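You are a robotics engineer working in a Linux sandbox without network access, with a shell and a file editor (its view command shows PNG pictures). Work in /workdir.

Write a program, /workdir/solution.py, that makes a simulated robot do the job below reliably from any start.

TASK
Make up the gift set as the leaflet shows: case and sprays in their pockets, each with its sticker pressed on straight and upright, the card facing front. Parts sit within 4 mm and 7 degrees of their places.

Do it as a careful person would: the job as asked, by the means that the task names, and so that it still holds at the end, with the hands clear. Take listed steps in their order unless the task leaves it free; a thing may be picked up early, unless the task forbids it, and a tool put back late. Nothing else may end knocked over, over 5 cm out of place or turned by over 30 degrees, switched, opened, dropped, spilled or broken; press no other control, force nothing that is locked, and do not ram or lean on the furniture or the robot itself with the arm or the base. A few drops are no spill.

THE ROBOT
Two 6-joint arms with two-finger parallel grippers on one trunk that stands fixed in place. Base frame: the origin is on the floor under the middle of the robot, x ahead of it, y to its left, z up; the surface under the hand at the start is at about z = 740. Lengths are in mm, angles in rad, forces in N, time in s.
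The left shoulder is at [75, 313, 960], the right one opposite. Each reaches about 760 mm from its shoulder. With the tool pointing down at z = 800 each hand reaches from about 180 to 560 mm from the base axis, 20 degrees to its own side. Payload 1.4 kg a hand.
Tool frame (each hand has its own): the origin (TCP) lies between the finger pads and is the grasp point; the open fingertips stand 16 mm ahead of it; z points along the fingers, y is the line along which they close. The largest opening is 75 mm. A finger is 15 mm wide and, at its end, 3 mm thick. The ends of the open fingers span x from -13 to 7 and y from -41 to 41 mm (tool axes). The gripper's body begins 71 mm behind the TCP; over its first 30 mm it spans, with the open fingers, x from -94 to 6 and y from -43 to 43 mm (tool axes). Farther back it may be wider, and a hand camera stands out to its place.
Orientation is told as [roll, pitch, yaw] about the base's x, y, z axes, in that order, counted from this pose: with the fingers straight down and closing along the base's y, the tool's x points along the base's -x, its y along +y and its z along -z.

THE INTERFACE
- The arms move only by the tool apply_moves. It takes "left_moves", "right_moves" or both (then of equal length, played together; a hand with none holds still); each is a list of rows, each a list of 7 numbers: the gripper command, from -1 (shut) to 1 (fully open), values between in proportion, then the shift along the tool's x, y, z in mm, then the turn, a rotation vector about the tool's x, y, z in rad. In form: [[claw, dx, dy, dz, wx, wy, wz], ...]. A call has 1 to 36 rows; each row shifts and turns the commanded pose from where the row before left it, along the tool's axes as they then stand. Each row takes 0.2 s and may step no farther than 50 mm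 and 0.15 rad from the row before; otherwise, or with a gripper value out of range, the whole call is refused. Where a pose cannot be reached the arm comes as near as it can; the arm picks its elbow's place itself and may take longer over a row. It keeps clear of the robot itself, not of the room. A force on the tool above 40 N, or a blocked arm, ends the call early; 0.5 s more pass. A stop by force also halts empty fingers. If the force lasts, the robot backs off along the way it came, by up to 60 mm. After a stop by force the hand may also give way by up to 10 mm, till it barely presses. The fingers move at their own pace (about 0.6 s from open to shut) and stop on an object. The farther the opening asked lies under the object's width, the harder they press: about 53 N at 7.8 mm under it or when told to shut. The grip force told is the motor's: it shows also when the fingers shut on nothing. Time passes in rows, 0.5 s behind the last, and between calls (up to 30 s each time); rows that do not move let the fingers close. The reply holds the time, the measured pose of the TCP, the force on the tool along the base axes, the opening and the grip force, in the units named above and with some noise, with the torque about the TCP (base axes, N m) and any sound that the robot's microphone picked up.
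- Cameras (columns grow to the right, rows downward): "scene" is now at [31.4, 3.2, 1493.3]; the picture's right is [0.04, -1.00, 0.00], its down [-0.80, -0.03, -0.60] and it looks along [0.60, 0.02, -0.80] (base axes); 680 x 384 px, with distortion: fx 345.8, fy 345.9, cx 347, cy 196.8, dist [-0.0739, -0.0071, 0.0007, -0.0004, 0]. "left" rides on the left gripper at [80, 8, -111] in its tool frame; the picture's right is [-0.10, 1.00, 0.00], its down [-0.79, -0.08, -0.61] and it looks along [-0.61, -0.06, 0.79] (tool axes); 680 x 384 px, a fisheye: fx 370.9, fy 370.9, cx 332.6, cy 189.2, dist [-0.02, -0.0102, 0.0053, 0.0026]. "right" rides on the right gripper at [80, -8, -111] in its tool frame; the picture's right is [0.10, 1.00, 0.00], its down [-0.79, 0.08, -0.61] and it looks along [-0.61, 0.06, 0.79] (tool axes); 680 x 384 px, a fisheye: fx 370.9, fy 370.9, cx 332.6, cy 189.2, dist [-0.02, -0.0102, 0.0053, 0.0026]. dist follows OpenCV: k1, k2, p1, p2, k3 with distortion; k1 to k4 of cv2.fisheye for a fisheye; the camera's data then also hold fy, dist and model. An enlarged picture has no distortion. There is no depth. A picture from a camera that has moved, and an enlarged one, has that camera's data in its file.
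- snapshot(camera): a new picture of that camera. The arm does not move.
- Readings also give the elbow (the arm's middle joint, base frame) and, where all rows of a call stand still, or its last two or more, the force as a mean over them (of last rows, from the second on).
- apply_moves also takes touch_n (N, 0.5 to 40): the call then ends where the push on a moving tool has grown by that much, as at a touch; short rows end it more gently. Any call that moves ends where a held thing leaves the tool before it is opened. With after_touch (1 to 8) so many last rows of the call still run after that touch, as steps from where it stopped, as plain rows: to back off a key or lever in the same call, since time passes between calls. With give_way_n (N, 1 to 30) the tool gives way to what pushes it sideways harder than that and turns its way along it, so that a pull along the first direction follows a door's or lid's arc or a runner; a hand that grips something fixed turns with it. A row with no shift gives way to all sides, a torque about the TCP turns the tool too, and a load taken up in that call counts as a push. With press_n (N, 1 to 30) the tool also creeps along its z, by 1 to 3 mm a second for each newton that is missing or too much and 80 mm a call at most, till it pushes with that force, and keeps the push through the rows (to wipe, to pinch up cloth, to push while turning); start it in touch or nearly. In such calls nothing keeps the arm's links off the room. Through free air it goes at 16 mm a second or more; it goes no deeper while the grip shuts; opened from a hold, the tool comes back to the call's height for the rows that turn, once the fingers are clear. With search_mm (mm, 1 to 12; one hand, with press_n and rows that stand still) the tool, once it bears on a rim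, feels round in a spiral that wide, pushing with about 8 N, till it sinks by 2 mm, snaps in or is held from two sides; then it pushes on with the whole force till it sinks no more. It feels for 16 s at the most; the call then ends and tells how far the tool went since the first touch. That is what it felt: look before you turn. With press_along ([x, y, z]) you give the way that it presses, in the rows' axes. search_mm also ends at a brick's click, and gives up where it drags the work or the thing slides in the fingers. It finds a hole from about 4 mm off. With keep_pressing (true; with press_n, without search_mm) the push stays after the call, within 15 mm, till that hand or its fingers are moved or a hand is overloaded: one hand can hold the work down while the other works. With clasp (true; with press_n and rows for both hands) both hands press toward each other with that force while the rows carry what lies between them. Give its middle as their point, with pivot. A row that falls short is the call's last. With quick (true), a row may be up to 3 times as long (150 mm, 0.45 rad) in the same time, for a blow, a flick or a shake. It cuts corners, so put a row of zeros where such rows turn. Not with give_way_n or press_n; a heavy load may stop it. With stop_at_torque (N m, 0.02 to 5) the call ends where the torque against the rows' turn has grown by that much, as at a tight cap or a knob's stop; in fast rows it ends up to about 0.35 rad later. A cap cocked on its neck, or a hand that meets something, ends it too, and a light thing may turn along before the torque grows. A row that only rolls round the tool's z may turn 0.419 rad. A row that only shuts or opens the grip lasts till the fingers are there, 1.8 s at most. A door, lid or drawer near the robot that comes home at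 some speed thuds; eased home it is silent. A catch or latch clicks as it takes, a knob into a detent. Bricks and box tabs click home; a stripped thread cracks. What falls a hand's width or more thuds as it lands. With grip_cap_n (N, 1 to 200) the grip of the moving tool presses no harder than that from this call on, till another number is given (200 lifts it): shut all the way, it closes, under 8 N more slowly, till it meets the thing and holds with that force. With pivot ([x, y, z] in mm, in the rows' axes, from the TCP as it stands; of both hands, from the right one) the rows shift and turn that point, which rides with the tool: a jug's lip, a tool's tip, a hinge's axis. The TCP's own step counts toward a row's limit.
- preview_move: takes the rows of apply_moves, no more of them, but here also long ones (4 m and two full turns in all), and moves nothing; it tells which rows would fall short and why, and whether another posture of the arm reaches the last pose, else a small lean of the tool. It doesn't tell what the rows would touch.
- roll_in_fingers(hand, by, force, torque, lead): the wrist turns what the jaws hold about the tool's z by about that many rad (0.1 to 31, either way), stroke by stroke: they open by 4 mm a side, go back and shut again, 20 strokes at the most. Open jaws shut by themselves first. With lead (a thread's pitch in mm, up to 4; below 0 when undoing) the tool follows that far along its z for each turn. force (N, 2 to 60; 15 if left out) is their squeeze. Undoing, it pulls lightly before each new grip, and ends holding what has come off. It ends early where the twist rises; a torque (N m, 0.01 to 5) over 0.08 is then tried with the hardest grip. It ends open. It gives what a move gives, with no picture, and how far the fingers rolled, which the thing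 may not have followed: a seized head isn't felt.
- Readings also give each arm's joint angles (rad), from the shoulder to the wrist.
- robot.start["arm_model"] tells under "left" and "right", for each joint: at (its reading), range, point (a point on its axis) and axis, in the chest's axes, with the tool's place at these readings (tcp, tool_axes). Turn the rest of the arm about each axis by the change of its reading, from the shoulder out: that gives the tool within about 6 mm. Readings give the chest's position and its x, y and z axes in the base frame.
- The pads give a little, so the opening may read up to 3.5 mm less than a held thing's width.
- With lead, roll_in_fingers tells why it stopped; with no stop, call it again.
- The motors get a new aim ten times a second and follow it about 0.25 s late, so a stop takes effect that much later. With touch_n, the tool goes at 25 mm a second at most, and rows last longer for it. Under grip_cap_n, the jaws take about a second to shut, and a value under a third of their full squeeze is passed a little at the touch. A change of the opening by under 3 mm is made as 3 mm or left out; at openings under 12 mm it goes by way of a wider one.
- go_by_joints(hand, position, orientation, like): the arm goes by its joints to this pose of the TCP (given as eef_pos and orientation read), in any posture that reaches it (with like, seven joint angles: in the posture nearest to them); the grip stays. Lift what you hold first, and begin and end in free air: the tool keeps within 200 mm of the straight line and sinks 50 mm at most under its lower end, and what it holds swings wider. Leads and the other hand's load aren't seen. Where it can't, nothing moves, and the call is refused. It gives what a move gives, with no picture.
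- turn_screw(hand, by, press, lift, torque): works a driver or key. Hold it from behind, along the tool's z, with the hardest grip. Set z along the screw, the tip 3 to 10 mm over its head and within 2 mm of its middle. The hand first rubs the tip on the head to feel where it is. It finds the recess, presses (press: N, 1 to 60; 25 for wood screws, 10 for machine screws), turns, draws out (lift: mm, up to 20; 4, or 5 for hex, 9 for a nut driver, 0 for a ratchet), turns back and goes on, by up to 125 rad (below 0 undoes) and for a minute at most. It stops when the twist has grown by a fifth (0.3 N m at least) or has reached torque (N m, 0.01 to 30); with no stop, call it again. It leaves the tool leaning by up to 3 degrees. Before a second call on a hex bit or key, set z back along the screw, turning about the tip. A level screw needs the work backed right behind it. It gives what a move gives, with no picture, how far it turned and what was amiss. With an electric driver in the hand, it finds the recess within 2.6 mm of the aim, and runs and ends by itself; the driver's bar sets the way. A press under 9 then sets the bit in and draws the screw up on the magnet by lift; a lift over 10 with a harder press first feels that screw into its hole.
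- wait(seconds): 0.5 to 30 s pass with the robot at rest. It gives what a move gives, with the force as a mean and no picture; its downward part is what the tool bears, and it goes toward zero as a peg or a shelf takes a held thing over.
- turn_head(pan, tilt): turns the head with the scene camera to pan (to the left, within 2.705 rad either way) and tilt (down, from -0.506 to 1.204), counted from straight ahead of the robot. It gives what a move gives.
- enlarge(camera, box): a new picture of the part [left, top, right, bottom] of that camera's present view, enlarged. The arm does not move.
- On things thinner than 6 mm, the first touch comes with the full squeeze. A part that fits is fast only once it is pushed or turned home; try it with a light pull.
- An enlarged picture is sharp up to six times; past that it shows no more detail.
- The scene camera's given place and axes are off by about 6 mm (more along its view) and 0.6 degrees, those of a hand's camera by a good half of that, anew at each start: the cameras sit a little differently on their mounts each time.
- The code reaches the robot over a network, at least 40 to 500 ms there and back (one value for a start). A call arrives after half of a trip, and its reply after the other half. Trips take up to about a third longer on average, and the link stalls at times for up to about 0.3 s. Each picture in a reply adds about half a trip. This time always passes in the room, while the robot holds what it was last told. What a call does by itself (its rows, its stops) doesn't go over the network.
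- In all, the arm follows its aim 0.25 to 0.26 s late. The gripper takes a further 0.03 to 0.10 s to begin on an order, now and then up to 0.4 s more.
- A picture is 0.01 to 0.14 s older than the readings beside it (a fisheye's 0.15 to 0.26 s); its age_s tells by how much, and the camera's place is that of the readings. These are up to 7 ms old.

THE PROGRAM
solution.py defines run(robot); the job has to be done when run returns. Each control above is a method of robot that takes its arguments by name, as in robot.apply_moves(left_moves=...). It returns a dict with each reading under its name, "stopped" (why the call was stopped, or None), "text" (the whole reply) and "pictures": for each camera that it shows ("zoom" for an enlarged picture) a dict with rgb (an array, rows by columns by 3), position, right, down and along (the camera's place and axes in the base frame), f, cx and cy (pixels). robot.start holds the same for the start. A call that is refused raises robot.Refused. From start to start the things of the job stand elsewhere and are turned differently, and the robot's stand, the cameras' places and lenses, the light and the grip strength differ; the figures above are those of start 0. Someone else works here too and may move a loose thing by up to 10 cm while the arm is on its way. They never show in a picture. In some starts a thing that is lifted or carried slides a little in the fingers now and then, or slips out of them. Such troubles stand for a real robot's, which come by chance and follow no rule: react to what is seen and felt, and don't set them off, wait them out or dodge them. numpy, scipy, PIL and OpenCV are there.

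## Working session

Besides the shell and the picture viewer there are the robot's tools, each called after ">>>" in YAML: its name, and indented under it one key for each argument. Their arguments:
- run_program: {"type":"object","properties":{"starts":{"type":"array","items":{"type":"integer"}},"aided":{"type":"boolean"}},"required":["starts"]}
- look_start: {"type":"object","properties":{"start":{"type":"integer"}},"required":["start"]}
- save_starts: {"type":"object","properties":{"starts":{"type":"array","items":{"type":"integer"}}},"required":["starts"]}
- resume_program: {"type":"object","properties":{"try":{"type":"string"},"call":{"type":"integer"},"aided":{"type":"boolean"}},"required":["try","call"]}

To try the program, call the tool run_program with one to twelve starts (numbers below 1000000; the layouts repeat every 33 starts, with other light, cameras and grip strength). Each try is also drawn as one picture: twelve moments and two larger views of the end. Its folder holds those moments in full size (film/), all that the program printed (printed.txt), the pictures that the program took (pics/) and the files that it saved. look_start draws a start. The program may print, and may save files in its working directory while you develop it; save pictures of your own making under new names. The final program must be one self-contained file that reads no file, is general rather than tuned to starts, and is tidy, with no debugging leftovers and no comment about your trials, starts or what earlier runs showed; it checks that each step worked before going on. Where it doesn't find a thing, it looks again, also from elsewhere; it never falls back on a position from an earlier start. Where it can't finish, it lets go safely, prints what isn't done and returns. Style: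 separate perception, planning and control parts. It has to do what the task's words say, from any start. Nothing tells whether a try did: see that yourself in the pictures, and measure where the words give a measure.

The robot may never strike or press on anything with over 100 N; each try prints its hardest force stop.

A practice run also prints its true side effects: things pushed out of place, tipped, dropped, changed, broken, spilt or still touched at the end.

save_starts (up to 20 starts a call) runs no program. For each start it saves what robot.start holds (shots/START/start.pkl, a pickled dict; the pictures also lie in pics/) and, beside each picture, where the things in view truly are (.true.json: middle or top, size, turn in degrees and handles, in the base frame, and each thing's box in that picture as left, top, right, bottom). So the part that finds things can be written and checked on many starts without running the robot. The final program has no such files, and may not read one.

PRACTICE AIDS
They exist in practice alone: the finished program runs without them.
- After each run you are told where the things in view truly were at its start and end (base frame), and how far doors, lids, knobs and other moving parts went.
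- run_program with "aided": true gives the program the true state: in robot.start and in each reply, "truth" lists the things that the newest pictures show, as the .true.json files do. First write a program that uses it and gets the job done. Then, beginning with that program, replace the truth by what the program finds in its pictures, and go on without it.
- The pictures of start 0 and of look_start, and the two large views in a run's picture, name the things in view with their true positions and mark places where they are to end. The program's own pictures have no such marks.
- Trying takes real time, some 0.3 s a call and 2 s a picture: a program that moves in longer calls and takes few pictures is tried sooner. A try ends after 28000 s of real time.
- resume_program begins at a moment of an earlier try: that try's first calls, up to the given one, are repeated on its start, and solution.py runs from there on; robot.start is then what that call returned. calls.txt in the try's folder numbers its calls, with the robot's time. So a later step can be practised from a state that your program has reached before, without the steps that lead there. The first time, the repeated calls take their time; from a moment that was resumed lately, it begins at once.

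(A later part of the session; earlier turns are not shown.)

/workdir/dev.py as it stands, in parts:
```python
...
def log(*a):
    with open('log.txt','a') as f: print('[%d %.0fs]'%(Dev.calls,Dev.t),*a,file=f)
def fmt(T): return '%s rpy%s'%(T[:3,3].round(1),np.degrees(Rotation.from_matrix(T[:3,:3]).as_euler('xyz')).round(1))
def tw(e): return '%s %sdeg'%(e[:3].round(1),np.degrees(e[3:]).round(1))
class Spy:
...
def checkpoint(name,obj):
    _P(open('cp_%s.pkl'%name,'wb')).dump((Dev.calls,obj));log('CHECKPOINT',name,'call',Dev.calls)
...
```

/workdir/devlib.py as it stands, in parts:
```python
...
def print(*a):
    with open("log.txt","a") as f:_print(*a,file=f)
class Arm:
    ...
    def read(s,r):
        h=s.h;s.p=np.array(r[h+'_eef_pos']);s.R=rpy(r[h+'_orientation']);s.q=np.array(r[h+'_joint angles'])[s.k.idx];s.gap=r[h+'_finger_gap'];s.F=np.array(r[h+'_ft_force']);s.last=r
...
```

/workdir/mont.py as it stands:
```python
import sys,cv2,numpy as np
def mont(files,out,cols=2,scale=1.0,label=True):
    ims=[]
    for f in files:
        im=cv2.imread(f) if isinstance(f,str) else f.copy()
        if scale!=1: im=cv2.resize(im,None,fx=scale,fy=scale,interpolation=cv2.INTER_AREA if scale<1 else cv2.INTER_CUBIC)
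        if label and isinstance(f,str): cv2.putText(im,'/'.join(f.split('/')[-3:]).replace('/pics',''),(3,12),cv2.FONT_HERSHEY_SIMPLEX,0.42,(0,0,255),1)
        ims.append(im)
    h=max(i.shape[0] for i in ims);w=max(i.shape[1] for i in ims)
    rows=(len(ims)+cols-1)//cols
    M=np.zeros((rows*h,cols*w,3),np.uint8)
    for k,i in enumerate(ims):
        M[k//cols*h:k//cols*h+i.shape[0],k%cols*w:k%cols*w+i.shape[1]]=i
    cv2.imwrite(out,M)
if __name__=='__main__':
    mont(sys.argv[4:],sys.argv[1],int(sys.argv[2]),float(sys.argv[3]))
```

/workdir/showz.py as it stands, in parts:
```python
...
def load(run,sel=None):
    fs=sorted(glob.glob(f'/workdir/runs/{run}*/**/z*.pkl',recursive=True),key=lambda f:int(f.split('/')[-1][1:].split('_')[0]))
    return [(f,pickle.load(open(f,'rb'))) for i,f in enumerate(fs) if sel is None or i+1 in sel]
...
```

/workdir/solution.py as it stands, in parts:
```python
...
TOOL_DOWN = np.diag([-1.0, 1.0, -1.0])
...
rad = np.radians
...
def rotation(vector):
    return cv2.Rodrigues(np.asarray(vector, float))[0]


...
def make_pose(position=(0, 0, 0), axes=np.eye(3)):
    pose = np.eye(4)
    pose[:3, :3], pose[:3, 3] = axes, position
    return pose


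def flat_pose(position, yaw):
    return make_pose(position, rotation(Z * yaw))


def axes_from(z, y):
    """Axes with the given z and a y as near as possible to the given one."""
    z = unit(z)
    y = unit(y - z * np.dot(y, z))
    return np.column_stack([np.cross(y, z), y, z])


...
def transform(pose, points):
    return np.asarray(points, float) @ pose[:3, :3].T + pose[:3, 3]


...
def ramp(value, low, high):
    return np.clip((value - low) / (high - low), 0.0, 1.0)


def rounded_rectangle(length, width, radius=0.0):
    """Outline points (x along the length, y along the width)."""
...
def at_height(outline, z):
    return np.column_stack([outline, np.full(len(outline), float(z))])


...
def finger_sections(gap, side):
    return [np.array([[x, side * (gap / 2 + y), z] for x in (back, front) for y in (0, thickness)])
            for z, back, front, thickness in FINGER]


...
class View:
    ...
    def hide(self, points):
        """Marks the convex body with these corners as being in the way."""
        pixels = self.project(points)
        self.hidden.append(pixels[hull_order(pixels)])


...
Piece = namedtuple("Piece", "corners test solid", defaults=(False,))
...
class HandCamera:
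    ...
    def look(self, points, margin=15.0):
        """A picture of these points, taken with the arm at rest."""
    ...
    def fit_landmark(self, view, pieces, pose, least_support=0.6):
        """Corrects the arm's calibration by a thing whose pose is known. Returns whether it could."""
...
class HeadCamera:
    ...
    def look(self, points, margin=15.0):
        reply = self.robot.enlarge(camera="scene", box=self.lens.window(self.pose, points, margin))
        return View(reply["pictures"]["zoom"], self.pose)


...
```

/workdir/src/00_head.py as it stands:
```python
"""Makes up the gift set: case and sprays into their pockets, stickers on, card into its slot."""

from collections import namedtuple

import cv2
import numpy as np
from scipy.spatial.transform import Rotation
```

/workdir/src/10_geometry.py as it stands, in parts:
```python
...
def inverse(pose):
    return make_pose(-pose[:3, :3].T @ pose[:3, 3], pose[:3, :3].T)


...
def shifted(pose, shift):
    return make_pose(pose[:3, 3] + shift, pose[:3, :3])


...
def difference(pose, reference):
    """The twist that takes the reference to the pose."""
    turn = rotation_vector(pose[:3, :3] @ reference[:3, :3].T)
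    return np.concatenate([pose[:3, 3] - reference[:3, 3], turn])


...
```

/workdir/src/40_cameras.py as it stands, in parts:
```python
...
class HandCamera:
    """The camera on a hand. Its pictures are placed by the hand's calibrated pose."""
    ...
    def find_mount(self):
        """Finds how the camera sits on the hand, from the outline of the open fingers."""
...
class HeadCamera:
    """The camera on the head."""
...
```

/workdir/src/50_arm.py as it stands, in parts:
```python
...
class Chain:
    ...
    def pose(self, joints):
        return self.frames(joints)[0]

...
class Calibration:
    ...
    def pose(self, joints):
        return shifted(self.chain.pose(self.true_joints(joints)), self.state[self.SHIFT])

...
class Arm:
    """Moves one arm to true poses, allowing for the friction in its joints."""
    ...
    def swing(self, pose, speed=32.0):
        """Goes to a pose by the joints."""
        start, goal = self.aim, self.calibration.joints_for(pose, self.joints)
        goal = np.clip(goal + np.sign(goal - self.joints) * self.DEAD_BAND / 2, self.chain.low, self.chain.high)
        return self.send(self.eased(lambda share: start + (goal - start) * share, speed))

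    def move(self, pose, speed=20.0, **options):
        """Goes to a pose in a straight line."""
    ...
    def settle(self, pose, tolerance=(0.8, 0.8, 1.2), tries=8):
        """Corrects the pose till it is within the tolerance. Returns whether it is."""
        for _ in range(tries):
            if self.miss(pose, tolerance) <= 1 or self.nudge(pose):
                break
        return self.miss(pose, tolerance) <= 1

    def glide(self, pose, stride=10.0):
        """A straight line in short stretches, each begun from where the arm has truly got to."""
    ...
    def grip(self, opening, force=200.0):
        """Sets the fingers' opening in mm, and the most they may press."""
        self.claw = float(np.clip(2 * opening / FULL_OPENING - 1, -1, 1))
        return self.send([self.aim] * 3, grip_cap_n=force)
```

View /workdir/pics/a.png

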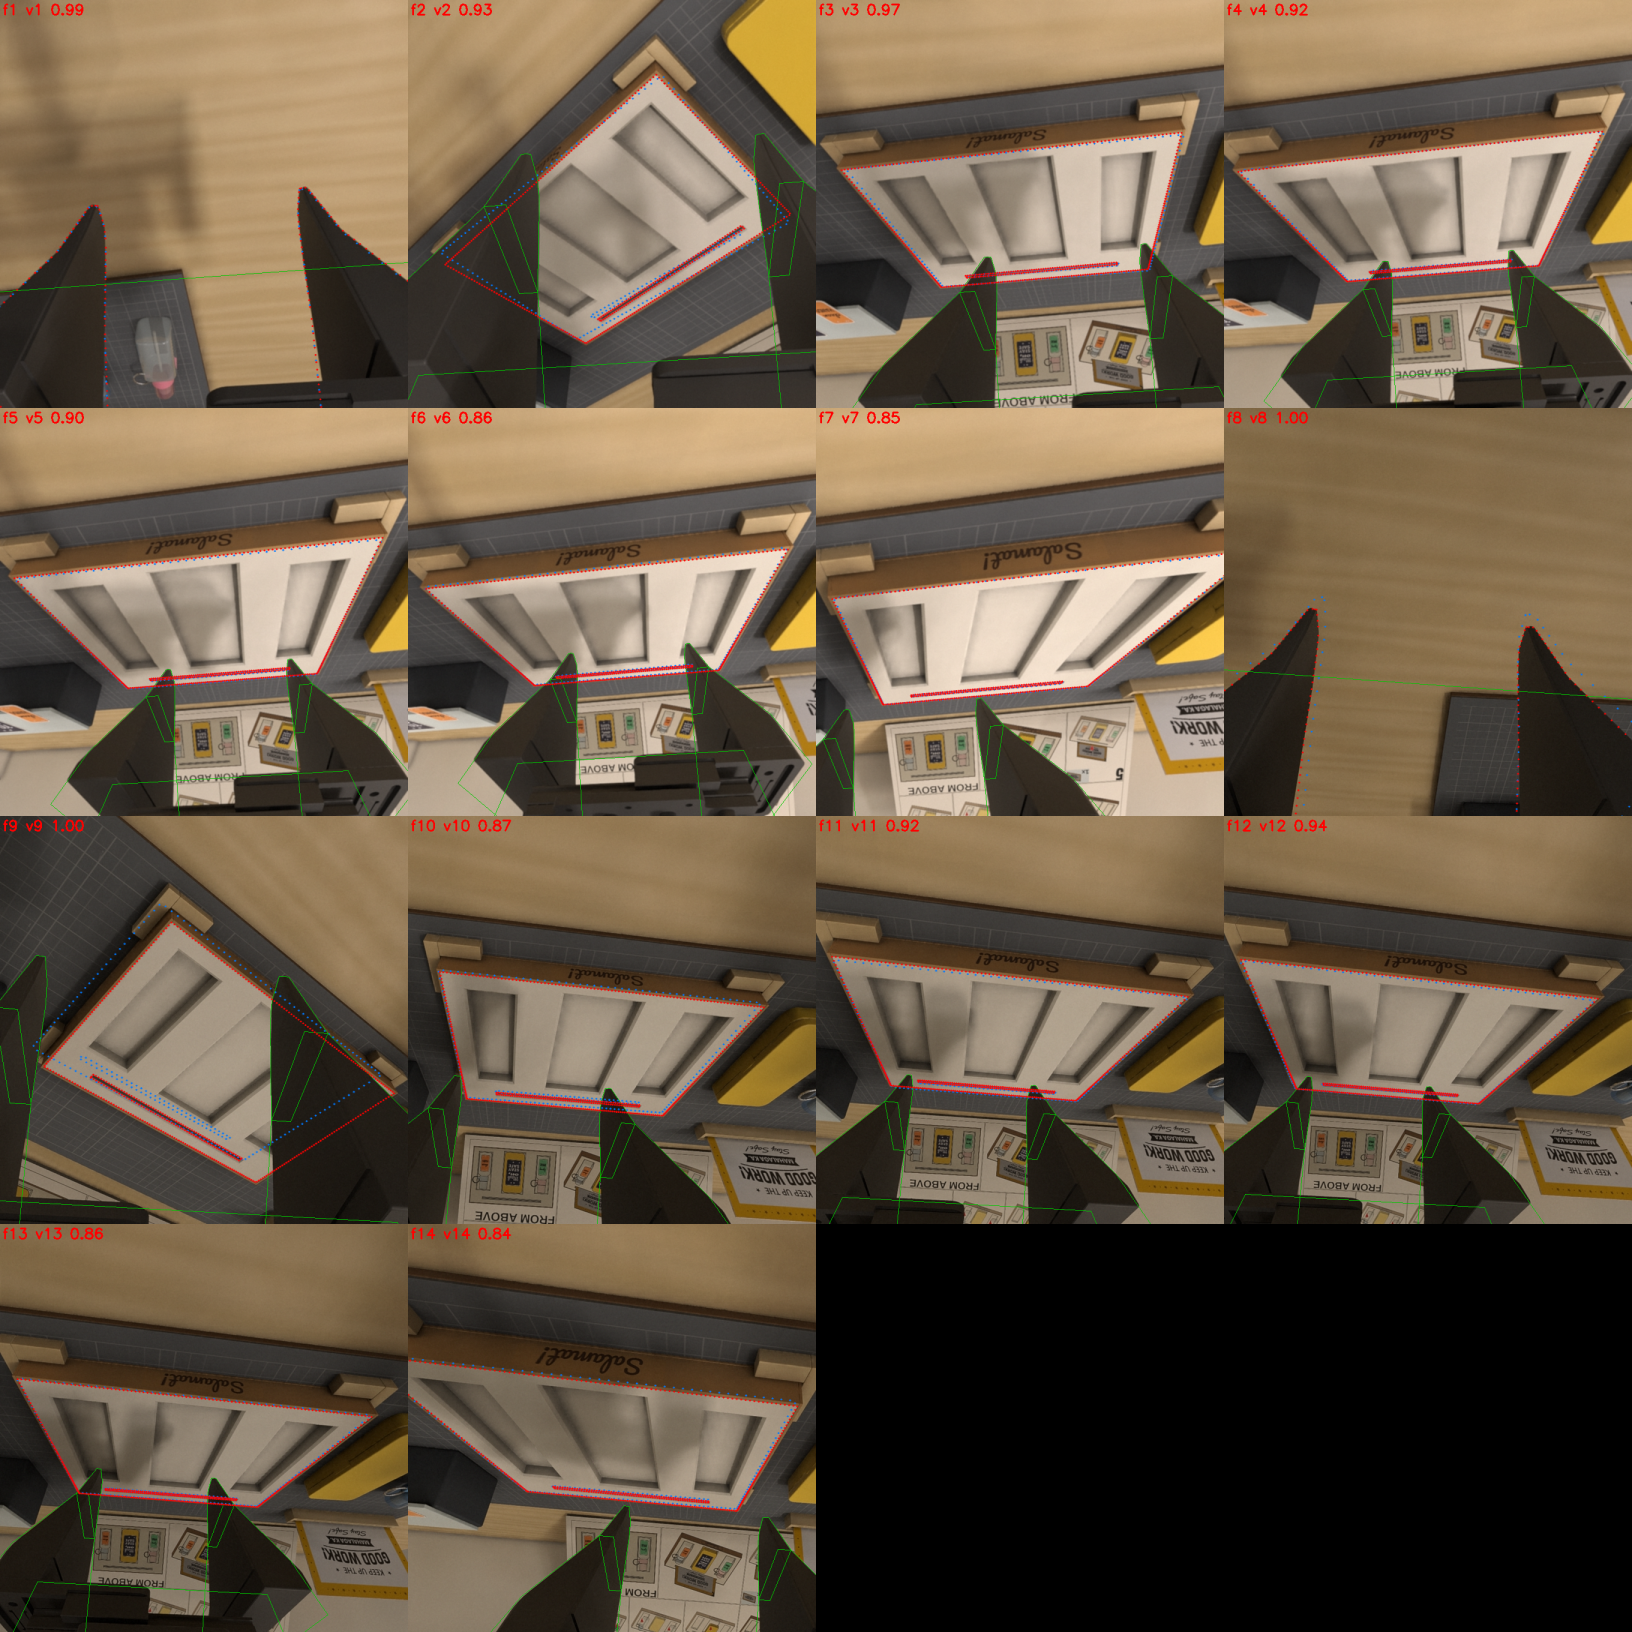

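```bash
cd /workdir; ls -la --time-style=full-iso runs/009_start9 | awk '{print $7,$9}' | sed -n '4,8p;40,60p'; cat > explib.py <<'E'
def warmth(c): return np.log((c[...,0]+10)/(c[...,2]+10))
def rim(i,o): return ramp(i[...,2]/(o[...,2]+5),1.25,1.6)*ramp(warmth(i),.5,.35)*(.55+.45*ramp(warmth(o)-warmth(i),.05,.2))
def slot(i,o): return .5*ramp(o[...,2]/(i[...,2]+5),1.0,1.15)*ramp(warmth(i),.45,.3)
BOX=[Piece(at_height(rounded_rectangle(154,232),0),rim),Piece(at_height(rounded_rectangle(4,163)+[62.5,0],-1),slot)]
B0=make_pose([500,5,772]);BP=transform(B0,BOX[0].corners)
def down(p,yaw=0,pitch=0): return make_pose(p,rotation(Z*rad(yaw))@rotation(-Y*rad(pitch))@TOOL_DOWN)
def pinch(p,th): return make_pose(p,axes_from([np.cos(rad(th)),0,-np.sin(rad(th))],-Z))
def cub(l,w,h): return np.array([[x*l/2,y*w/2,z*h/2] for x in(-1,1) for y in(-1,1) for z in(-1,1)])
def grasp_in(floor,pitch,along=0):
    A=down([0,0,0],0,pitch)[:3,:3];low=(np.vstack(finger_sections(0,1))@A.T)[:,2].min()
    return make_pose([along-(A@[0,0,10])[0],0,floor-low],A)
def tpose(robot,name):
    t=[v for k,v in robot.truth.items() if name in k][0]
    return flat_pose(t['middle'],rad(t['turn']+90))
def lookbox(c,extra=(),held=None):
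    v=c.look(BP,10)
    for e in extra: v.hide(e)
    if held is not None: v.hide(transform(c.arm.pose,held))
    return c.fit_landmark(v,BOX,B0)
E
cat > build.sh <<'E'
cd /workdir; cat src/*.py dev.py explib.py exp.py > solution.py; python3 -m py_compile solution.py
E
python3 - <<'E'
import pickle
print(pickle.load(open('/workdir/runs/009_start9/v014.pkl','rb'))['truth'])
E
```

```text
00:00:00.000000000 calls.txt
01:59:06.026826600 cp_cal.pkl
01:58:36.398345379 f001.pkl
01:58:38.361754201 f002.pkl
01:58:40.064307351 f003.pkl
01:58:52.158202893 v008.pkl
01:58:52.149754201 v008.png
01:58:54.066435693 v009.pkl
01:58:54.061754201 v009.png
01:58:55.730277633 v010.pkl
01:58:55.721754201 v010.png
01:58:57.564847844 v011.pkl
01:58:57.557754201 v011.png
01:59:00.728206446 v012.pkl
01:59:00.721754201 v012.png
01:59:02.252083597 v013.pkl
01:59:02.245754201 v013.png
01:59:04.398677644 v014.pkl
01:59:04.393754201 v014.png
{'yellow mask case': {'name': 'yellow mask case', 'centre': [490.0, 192.0, 759.0], 'size': [56.0, 112.0, 22.0], 'yaw': -88.0, 'tilt': 0, 'foot_top_z': [748.0, 770.0]}, 'pink pocket spray': {'name': 'pink pocket spray', 'centre': [499.0, 347.0, 765.0], 'size': [49.0, 102.0, 34.0], 'yaw': -95.0, 'tilt': 0, 'foot_top_z': [748.0, 782.0]}, 'blue pocket spray': {'name': 'blue pocket spray', 'centre': [496.0, 269.0, 765.0], 'size': [49.0, 102.0, 34.0], 'yaw': -86.0, 'tilt': 0, 'foot_top_z': [748.0, 782.0]}, 'navy sticker': {'name': 'navy sticker', 'centre': [556.0, -260.0, 814.0], 'size': [42.0, 72.0, 0.0], 'yaw': -90.0, 'tilt': 0, 'foot_top_z': [814.0, 815.0]}, 'green sticker': {'name': 'green sticker', 'centre': [543.0, -320.0, 814.0], 'size': [24.0, 46.0, 0.0], 'yaw': -90.0, 'tilt': 0, 'foot_top_z': [814.0, 815.0]}, 'orange sticker': {'name': 'orange sticker', 'centre':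 [543.0, -200.0, 814.0], 'size': [24.0, 46.0, 0.0], 'yaw': -90.0, 'tilt': 0, 'foot_top_z': [814.0, 815.0]}, 'yellow greeting card': {'name': 'yellow greeting card', 'centre': [628.0, 290.0, 811.0], 'size': [160.0, 1.0, 122.0], 'yaw': -90.0, 'tilt': 3, 'foot_top_z': [750.0, 872.0]}, 'pen pot': {'name': 'pen pot', 'centre': [-15.0, 630.0, 799.0], 'size': [80.0, 80.0, 98.0], 'yaw': 180.0, 'tilt': 0, 'foot_top_z': [750.0, 848.0]}, 'sticker peel block': {'name': 'sticker peel block', 'centre': [572.0, -260.0, 781.0], 'size': [190.0, 66.0, 66.0], 'yaw': -90.0, 'tilt': 0, 'foot_top_z': [748.0, 814.0]}, 'gift box': {'name': 'gift box', 'centre': [500.0, 5.0, 760.0], 'size': [236.0, 158.0, 24.0], 'yaw': -90.0, 'tilt': 0, 'foot_top_z': [748.0, 772.0]}, 'gift set board': {'name': 'gift set board', 'centre': [545.0, 5.0, 753.0], 'size': [780.0, 290.0, 26.0], 'yaw': -90.0, 'tilt': 0, 'foot_top_z': [740.0, 766.0]}, 'gift set leaflet': {'name': 'gift set leaflet', 'centre': [817.0, 76.0, 873.0], 'size': [420.0, 193.0, 265.0], 'yaw': -89.0, 'tilt': 0, 'foot_top_z': [740.0, 1005.0]}}
```

```bash
cd /workdir; sed -i "s/t\['middle'\],rad(t\['turn'\]+90)/t['centre'],rad(t['yaw']+90)/" explib.py; cat > exp.py <<'E'
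def run(robot):
    robot=Spy(robot);L=Arm(robot,'left');R=Arm(robot,'right');CL=HandCamera(robot,L);CR=HandCamera(robot,R);H=HeadCamera(robot)
    for a,c in ((L,CL),(R,CR)):
        a.swing(down([250,a.sign*430,900]));c.find_mount()
        for P in (down([400,a.sign*130,920],-a.sign*35),down([420,a.sign*40,880],0,20)):
            a.swing(P);lookbox(c)
        a.swing(down([300,a.sign*350,920]))
    done=[]
    for name,size,y,depth,pitch,along in (('mask case',(112,56,22),0,8,22,0),('pink',(102,34,34),82,11,15,-15),('blue',(102,34,34),-82,11,33,-15)):
        P=tpose(robot,name);g=grasp_in(-size[2]/2+depth+3.5,pitch,along);G=P@g
        L.grip(75 if size[1]>50 else 56)
        L.swing(shifted(G,Z*90));L.move(shifted(G,Z*40));CL.look(transform(P,cub(*size)),20);L.settle(shifted(G,Z*40),(1.5,1.5,3));L.glide(G,20);L.settle(G,(1.2,1.2,1.2))
        log('at grasp',tw(difference(L.pose,G)),L.force);L.grip(0);log('gap',L.gap,tw(difference(L.pose,G)))
        L.move(shifted(G,Z*70));log(fmt(tpose(robot,name)))
        T=B0@make_pose([-12,y,size[2]/2-depth])@g;held=transform(inverse(g),cub(*size))
        L.swing(shifted(T,Z*60));lookbox(CL,done,held)
        L.move(shifted(T,Z*20));L.settle(shifted(T,Z*18));lookbox(CL,done,held);log('truth',fmt(tpose(robot,name)),'believed',fmt(L.pose@inverse(g)))
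        L.settle(shifted(T,Z*(depth+4)));log(L.force);L.glide(shifted(T,-Z*3),5);log('down',tw(difference(L.pose,T)),L.force)
        lookbox(CL,done,held);log('truth',fmt(tpose(robot,name)),'believed',fmt(L.pose@inverse(g)))
        L.grip(size[1]+12);L.glide(shifted(T,Z*40),15);lookbox(CL,done);log('truth',fmt(tpose(robot,name)))
        done.append(transform(T@inverse(g),cub(*size)));L.move(shifted(T,Z*90))
    L.swing(down([300,350,920]));H.look(BP,30)
    checkpoint('parts',(L,R,CL,CR,H,done))
E
sh build.sh
```

```text
(no output)
```

>>> run_program:
  starts: [9]
  aided: true

```text
start 9: the program ran to its end; ended at 144 s after 118 calls; force stops 0; side effects: none; picture: runs/010_start9/film.png
truly, at the start (base frame, mm): yellow mask case middle [490.0, 192.0, 759.0], turned -88.0 degrees; pink pocket spray middle [499.0, 347.0, 765.0], turned -95.0 degrees; blue pocket spray middle [496.0, 269.0, 765.0], turned -86.0 degrees; navy sticker middle [556.0, -260.0, 814.0], turned -90.0 degrees; green sticker middle [543.0, -320.0, 814.0], turned -90.0 degrees; orange sticker middle [543.0, -200.0, 814.0], turned -90.0 degrees; yellow greeting card middle [628.0, 290.0, 811.0], turned -90.0 degrees; pen pot middle [-15.0, 630.0, 799.0], turned 180.0 degrees; sticker peel block middle [572.0, -260.0, 781.0], turned -90.0 degrees
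truly, at the end (base frame, mm): yellow mask case middle [489.0, -2.0, 779.0], turned -90.0 degrees; pink pocket spray middle [550.0, 315.0, 765.0], turned -95.0 degrees; blue pocket spray middle [489.0, -91.0, 786.0], turned -89.0 degrees; navy sticker middle [556.0, -260.0, 814.0], turned -90.0 degrees; green sticker middle [543.0, -320.0, 814.0], turned -90.0 degrees; orange sticker middle [543.0, -200.0, 814.0], turned -90.0 degrees; yellow greeting card middle [627.0, 290.0, 811.0], turned -90.0 degrees; sticker peel block middle [572.0, -260.0, 781.0], turned -90.0 degrees; gift box middle [500.0, -2.0, 765.0], turned -90.0 degrees; gift set board middle [545.0, 5.0, 753.0], turned -90.0 degrees
```

```bash
cd /workdir; cat runs/010_start9/log.txt | grep -v "view " | tail -n +9; python3 showf.py 010 4 0.6 v7-22
```

```text
[32 45s] [487. 190. 826.] rpy[0. 0. 2.]
[34 48s]  fit 7 fit_landmark v [8] sup 0.96 seen 0.69 d [0.6 0.1 0.1] [-0.1 -0.1  0. ]deg -> [500.6   5.1 772.1] rpy[-0.1 -0.1  0. ]
[44 56s]  fit 8 fit_landmark v [9] sup 0.92 seen 0.60 d [ 0.4 -0.1  1.3] [ 0.1 -0.1  0.1]deg -> [500.4   4.9 773.3] rpy[ 0.1 -0.1  0.1]
[44 56s] truth [487.   4. 792.] rpy[0. 0. 0.] believed [487.6   4.3 792.4] rpy[-0.3 -0.1 -0. ]
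[47 60s] [-7.3  5.  -1. ]
[50 62s] down [-1.   0.2 -2.1] [-0.1 -0.   0. ]deg [-2.8  2.3  4.7]
[51 62s]  fit 9 fit_landmark v [10] sup 0.96 seen 0.55 d [-1.1  0.3 -1.7] [0.1 0.1 0.1]deg -> [498.9   5.3 770.3] rpy[0.1 0.1 0.1]
[51 62s] truth [487.   5. 774.] rpy[0. 0. 0.] believed [488.    4.9 774.2] rpy[-0.2 -0.2 -0.1]
[56 68s]  fit 10 fit_landmark v [11] sup 0.79 seen 0.88 d [ 0.2 -0.4  1. ] [-0.1 -0.2  0.1]deg -> [500.2   4.6 773. ] rpy[-0.1 -0.2  0.1]
[56 68s] truth [487.   5. 774.] rpy[0. 0. 0.]
[64 79s] at grasp [0.5 0.1 0.5] [-0.1 -0.3  0.2]deg [-3.8 -0.4  2.9]
[65 81s] gap 0.0 [ 0.1  0.4 -0.7] [-0.  -0.2  0.2]deg
[66 83s] [550. 315. 765.] rpy[ 0.  0. -5.]
[68 86s]  fit 11 fit_landmark v [13] sup 1.00 seen 0.69 d [-0.1  0.3 -1.3] [ 0.   0.1 -0. ]deg -> [499.9   5.3 770.7] rpy[ 0.   0.1 -0. ]
[71 88s]  fit 12 fit_landmark v [14] sup 0.94 seen 0.64 d [-0.3 -0.3  0.4] [-0.  -0.   0.1]deg -> [499.7   4.7 772.4] rpy[-0.  -0.   0.1]
[71 88s] truth [550. 315. 765.] rpy[ 0.  0. -5.] believed [488.5  87.1 796.1] rpy[-0.2 -0.3  0.1]
[74 91s] [-1.5  0.5 -1.9]
[78 95s] down [-0.9 -0.5 -4.6] [ 0.1  0.3 -0.1]deg [-2.9  2.   0.8]
[79 95s]  fit 13 fit_landmark v [15] sup 0.93 seen 0.54 d [-0.6 -0.2  0. ] [ 0.   0.  -0.1]deg -> [499.4   4.8 772. ] rpy[ 0.   0.  -0.1]
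[79 95s] truth [550. 315. 765.] rpy[ 0.  0. -5.] believed [487.5  86.6 773.3] rpy[0.  0.3 0. ]
[84 101s]  fit 14 fit_landmark v [16] sup 0.56 seen 0.76 d [ 1.3 -3.6  4.2] [-2.1 -0.7  0.3]deg -> [501.3   1.4 776.2] rpy[-2.1 -0.7  0.3]
[84 101s] truth [550. 315. 765.] rpy[ 0.  0. -5.]
[93 112s] at grasp [0.7 0.7 0.1] [ 0.  -0.3  0. ]deg [-1.9  1.7  1.1]
[94 114s] gap 33.2 [ 0.3  0.8 -0.6] [ 0.1 -0.2  0. ]deg
[95 116s] [490. 259. 828.] rpy[0. 0. 4.]
[97 119s]  fit 15 fit_landmark v [18] sup 0.83 seen 0.49 d [ 3.1 -8.1  3.4] [-2.3 -0.7  0.7]deg -> [503.1  -3.1 775.4] rpy[-2.3 -0.6  0.7]
[105 126s]  fit 16 fit_landmark v [19] sup 0.80 seen 0.33 d [ 0.2 -1.   2. ] [-0.6  0.1  0.1]deg -> [500.2   4.  774. ] rpy[-0.6  0.1  0.1]
[105 126s] truth [488. -91. 802.] rpy[0. 0. 1.] believed [487.6 -76.9 793.5] rpy[ 0.6  0.  -0.1]
[105 126s] [ 0.1  0.7 -0.1]
[109 130s] down [-0.6 -1.   0.3] [-0.1 -0.2 -0.2]deg [-4.5  4.   2. ]
[110 130s]  fit 17 fit_landmark v [20] sup 0.81 seen 0.25 d [-0.9 -1.7  1.5] [-0.3  0.2 -0. ]deg -> [499.1   3.3 773.5] rpy[-0.3  0.2 -0. ]
[110 130s] truth [489. -91. 787.] rpy[0. 0. 1.] believed [488.8 -77.  777.2] rpy[ 0.  -0.4 -0.1]
[115 136s]  fit 18 fit_landmark v [21] sup 0.85 seen 0.60 d [ 0.1 -0.6  0.9] [-0.3  0.  -0. ]deg -> [500.1   4.4 772.9] rpy[-0.3  0.  -0. ]
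[115 136s] truth [489. -91. 786.] rpy[0. 0. 1.]
[118 143s] CHECKPOINT parts call 118
```

View /workdir/pics/a.png

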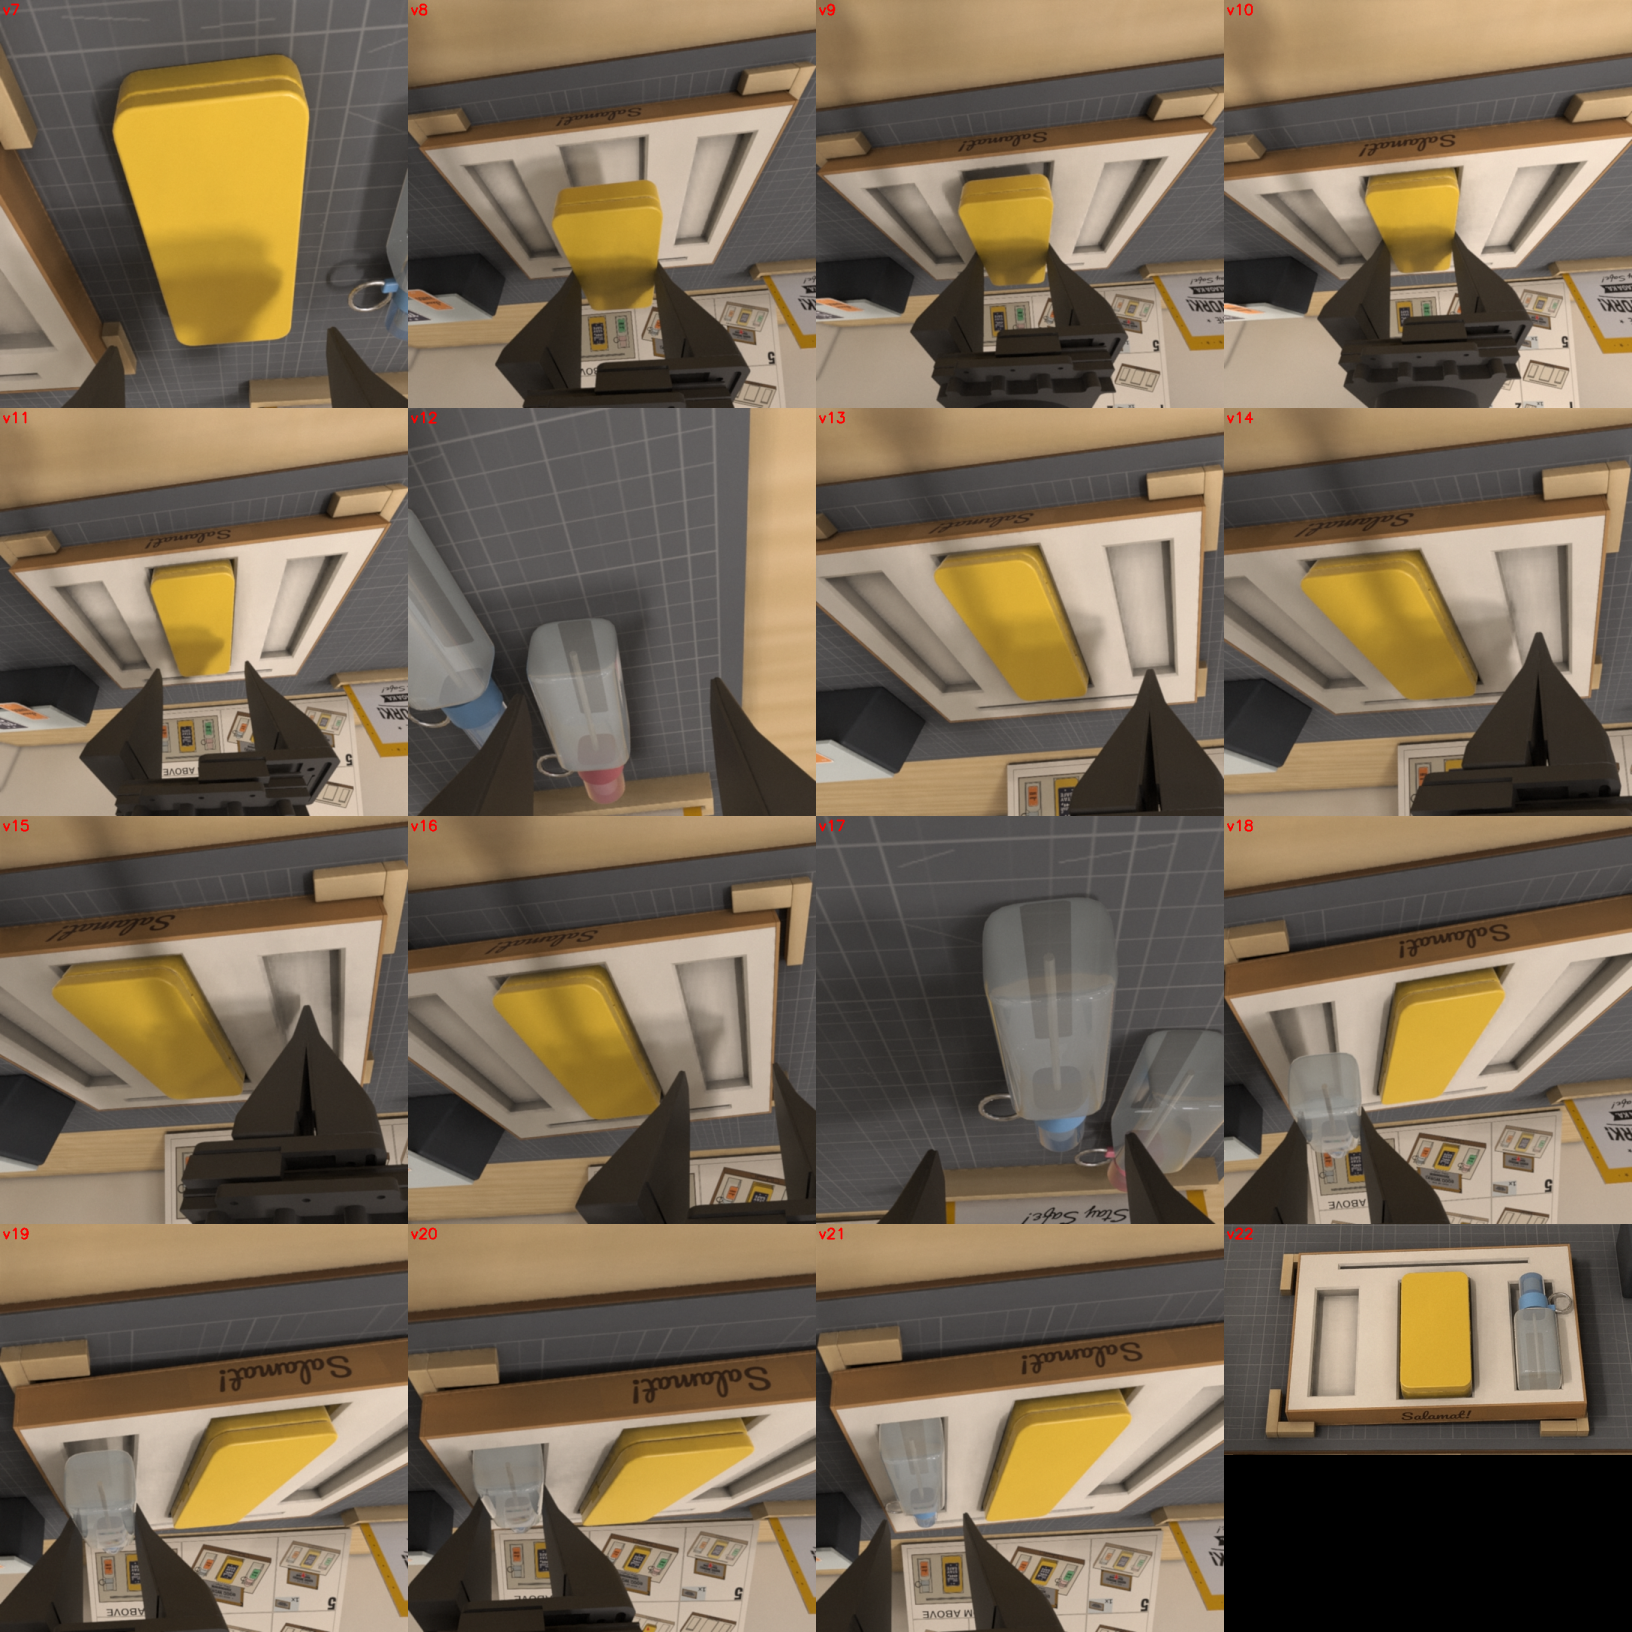

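```bash
cd /workdir
python3 - <<'E'
s=open('/workdir/exp.py').read()
s=s.replace('''        L.swing(shifted(G,Z*90));L.move(shifted(G,Z*40));CL.look(transform(P,cub(*size)),20);L.settle''','''        L.swing(shifted(G,Z*90));L.move(shifted(G,Z*50));CL.look(transform(P,cub(*size)),20)
        P=tpose(robot,name);G=P@g;L.move(shifted(G,Z*40));CL.look(transform(P,cub(*size)),20);L.settle''')
open('/workdir/exp.py','w').write(s)
E
sh build.sh
```

```text
(no output)
```

>>> run_program:
  starts: [9]
  aided: true

```text
start 9: the program ran to its end; ended at 150 s after 124 calls; force stops 0; side effects: none; picture: runs/011_start9/film.png
truly, at the start (base frame, mm): yellow mask case middle [490.0, 192.0, 759.0], turned -88.0 degrees; pink pocket spray middle [499.0, 347.0, 765.0], turned -95.0 degrees; blue pocket spray middle [496.0, 269.0, 765.0], turned -86.0 degrees; navy sticker middle [556.0, -260.0, 814.0], turned -90.0 degrees; green sticker middle [543.0, -320.0, 814.0], turned -90.0 degrees; orange sticker middle [543.0, -200.0, 814.0], turned -90.0 degrees; yellow greeting card middle [628.0, 290.0, 811.0], turned -90.0 degrees; pen pot middle [-15.0, 630.0, 799.0], turned 180.0 degrees; sticker peel block middle [572.0, -260.0, 781.0], turned -90.0 degrees
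truly, at the end (base frame, mm): yellow mask case middle [489.0, 5.0, 774.0], turned -90.0 degrees; pink pocket spray middle [487.0, 79.0, 777.0], turned -90.0 degrees; blue pocket spray middle [489.0, -85.0, 777.0], turned -90.0 degrees; navy sticker middle [556.0, -260.0, 814.0], turned -90.0 degrees; green sticker middle [543.0, -320.0, 814.0], turned -90.0 degrees; orange sticker middle [543.0, -200.0, 814.0], turned -90.0 degrees; yellow greeting card middle [627.0, 290.0, 811.0], turned -90.0 degrees; sticker peel block middle [572.0, -260.0, 781.0], turned -90.0 degrees; gift box middle [500.0, 5.0, 760.0], turned -90.0 degrees; pen pot middle [-15.0, 630.0, 799.0], turned 180.0 degrees; gift set board middle [545.0, 5.0, 753.0], turned -90.0 degrees
```

```bash
cd /workdir; cat runs/011_start9/log.txt | grep -v "view " | tail -n +7; python3 showf.py 011 4 0.6 v13-25
```

```text
[25 38s] at grasp [ 0.7 -0.4 -0.3] [ 0.  -0.1 -0. ]deg [-0.4  0.6  2.2]
[26 40s] gap 54.8 [-0.1 -0.2 -1.8] [ 0.  -0.1 -0. ]deg
[27 41s] [486. 191. 826.] rpy[0. 0. 2.]
[29 44s]  fit 7 fit_landmark v [9] sup 0.97 seen 0.69 d [ 0.8 -0.1 -0.3] [-0.1 -0.2  0.2]deg -> [500.8   4.9 771.7] rpy[-0.1 -0.2  0.2]
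[38 52s]  fit 8 fit_landmark v [10] sup 0.93 seen 0.60 d [-0.4 -0.4  0.7] [-0.  -0.   0.4]deg -> [499.6   4.6 772.7] rpy[-0.  -0.   0.4]
[38 52s] truth [487.   5. 793.] rpy[0. 0. 0.] believed [488.2   5.  791.4] rpy[ 0.2  0.1 -0.5]
[40 54s] [ 4.2 -3.4 -2.1]
[44 57s] down [ 1.3 -0.6 -1.6] [-0.  -0.4 -0.3]deg [ 2.8 -3.1  2.9]
[45 57s]  fit 9 fit_landmark v [11] sup 0.95 seen 0.54 d [-0.3 -0.6 -0.1] [-0.  -0.  -0.1]deg -> [499.7   4.4 771.9] rpy[-0.  -0.  -0.1]
[45 57s] truth [489.   5. 774.] rpy[0. 0. 0.] believed [489.7   4.9 773.2] rpy[-0.1 -0.4 -0.2]
[50 63s]  fit 10 fit_landmark v [12] sup 0.80 seen 0.89 d [-0.3 -0.5  0.1] [ 0.  -0.  -0.1]deg -> [499.7   4.5 772.1] rpy[ 0.  -0.  -0.1]
[50 63s] truth [489.   5. 774.] rpy[0. 0. 0.]
[59 76s] at grasp [ 0.2 -0.2  0.2] [ 0.1 -0.3  0.1]deg [0.1 0.6 1.3]
[60 78s] gap 33.2 [-0.3 -0.3 -1.1] [ 0.1 -0.1  0.1]deg
[61 80s] [495. 336. 829.] rpy[ 0.  0. -5.]
[63 82s]  fit 11 fit_landmark v [15] sup 0.99 seen 0.62 d [ 0.4 -0.1 -0.7] [-0.  -0.1 -0. ]deg -> [500.4   4.9 771.3] rpy[-0.  -0.1 -0. ]
[67 86s]  fit 12 fit_landmark v [16] sup 0.95 seen 0.51 d [0.2 0.5 0.2] [0.  0.  0.1]deg -> [500.2   5.5 772.2] rpy[0.  0.  0.1]
[67 86s] truth [487.  78. 796.] rpy[0. 0. 0.] believed [487.7  86.1 795.1] rpy[0.2 0.3 0.1]
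[68 87s] [ 2.4 -1.1 -0.5]
[72 91s] down [ 0.  -0.9 -2. ] [-0.1  0.  -0.2]deg [ 2.9 -2.   3.9]
[73 91s]  fit 13 fit_landmark v [17] sup 0.93 seen 0.47 d [-0.7 -0.6 -0.3] [ 0.1 -0.  -0.1]deg -> [499.3   4.4 771.7] rpy[ 0.1 -0.  -0.1]
[73 91s] truth [487.  79. 777.] rpy[0. 0. 0.] believed [488.7  86.6 776.3] rpy[-0.2  0.  -0.1]
[78 97s]  fit 14 fit_landmark v [18] sup 0.99 seen 0.69 d [ 0.1 -0.3 -0.2] [-0. -0.  0.]deg -> [500.1   4.7 771.8] rpy[-0. -0.  0.]
[78 97s] truth [487.  79. 777.] rpy[0. 0. 0.]
[93 114s] at grasp [ 0.2 -0.4  0.6] [ 0.1  0.1 -0.1]deg [-3.  -1.5 -1.2]
[94 115s] gap 33.2 [-0.9 -0.   0.2] [ 0.2  0.4 -0. ]deg
[95 117s] [497. 258. 835.] rpy[0. 0. 4.]
[97 120s]  fit 15 fit_landmark v [21] sup 0.90 seen 0.48 d [ 0.2 -1.   0.7] [-0.3 -0.1  0.2]deg -> [500.2   4.  772.7] rpy[-0.3 -0.1  0.2]
[107 130s]  fit 16 fit_landmark v [22] sup 0.87 seen 0.37 d [-0.6  0.4  0.6] [0.1 0.1 0. ]deg -> [499.4   5.4 772.6] rpy[0.1 0.1 0. ]
[107 130s] truth [488. -84. 789.] rpy[0. 0. 0.] believed [488.3 -75.9 794.7] rpy[ 0.1 -0.1  0. ]
[111 134s] [ 4.5 -4.7 -1.4]
[115 137s] down [ 0.5 -0.7  3.1] [-0.1 -0.3 -0. ]deg [-6.   7.7  3.5]
[116 137s]  fit 17 fit_landmark v [23] sup 0.84 seen 0.33 d [-1.  -0.4 -0.8] [ 0.1  0.1 -0.1]deg -> [499.    4.6 771.2] rpy[ 0.1  0.1 -0.1]
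[116 137s] truth [489. -85. 777.] rpy[0. 0. 0.] believed [489.3 -77.8 781.9] rpy[-0.2 -0.4 -0. ]
[121 144s]  fit 18 fit_landmark v [24] sup 0.86 seen 0.64 d [ 0.5 -0.7  1.3] [-0.  -0.1 -0.1]deg -> [500.5   4.3 773.3] rpy[-0.  -0.1 -0.1]
[121 144s] truth [489. -85. 777.] rpy[0. 0. 0.]
[124 150s] CHECKPOINT parts call 124
```

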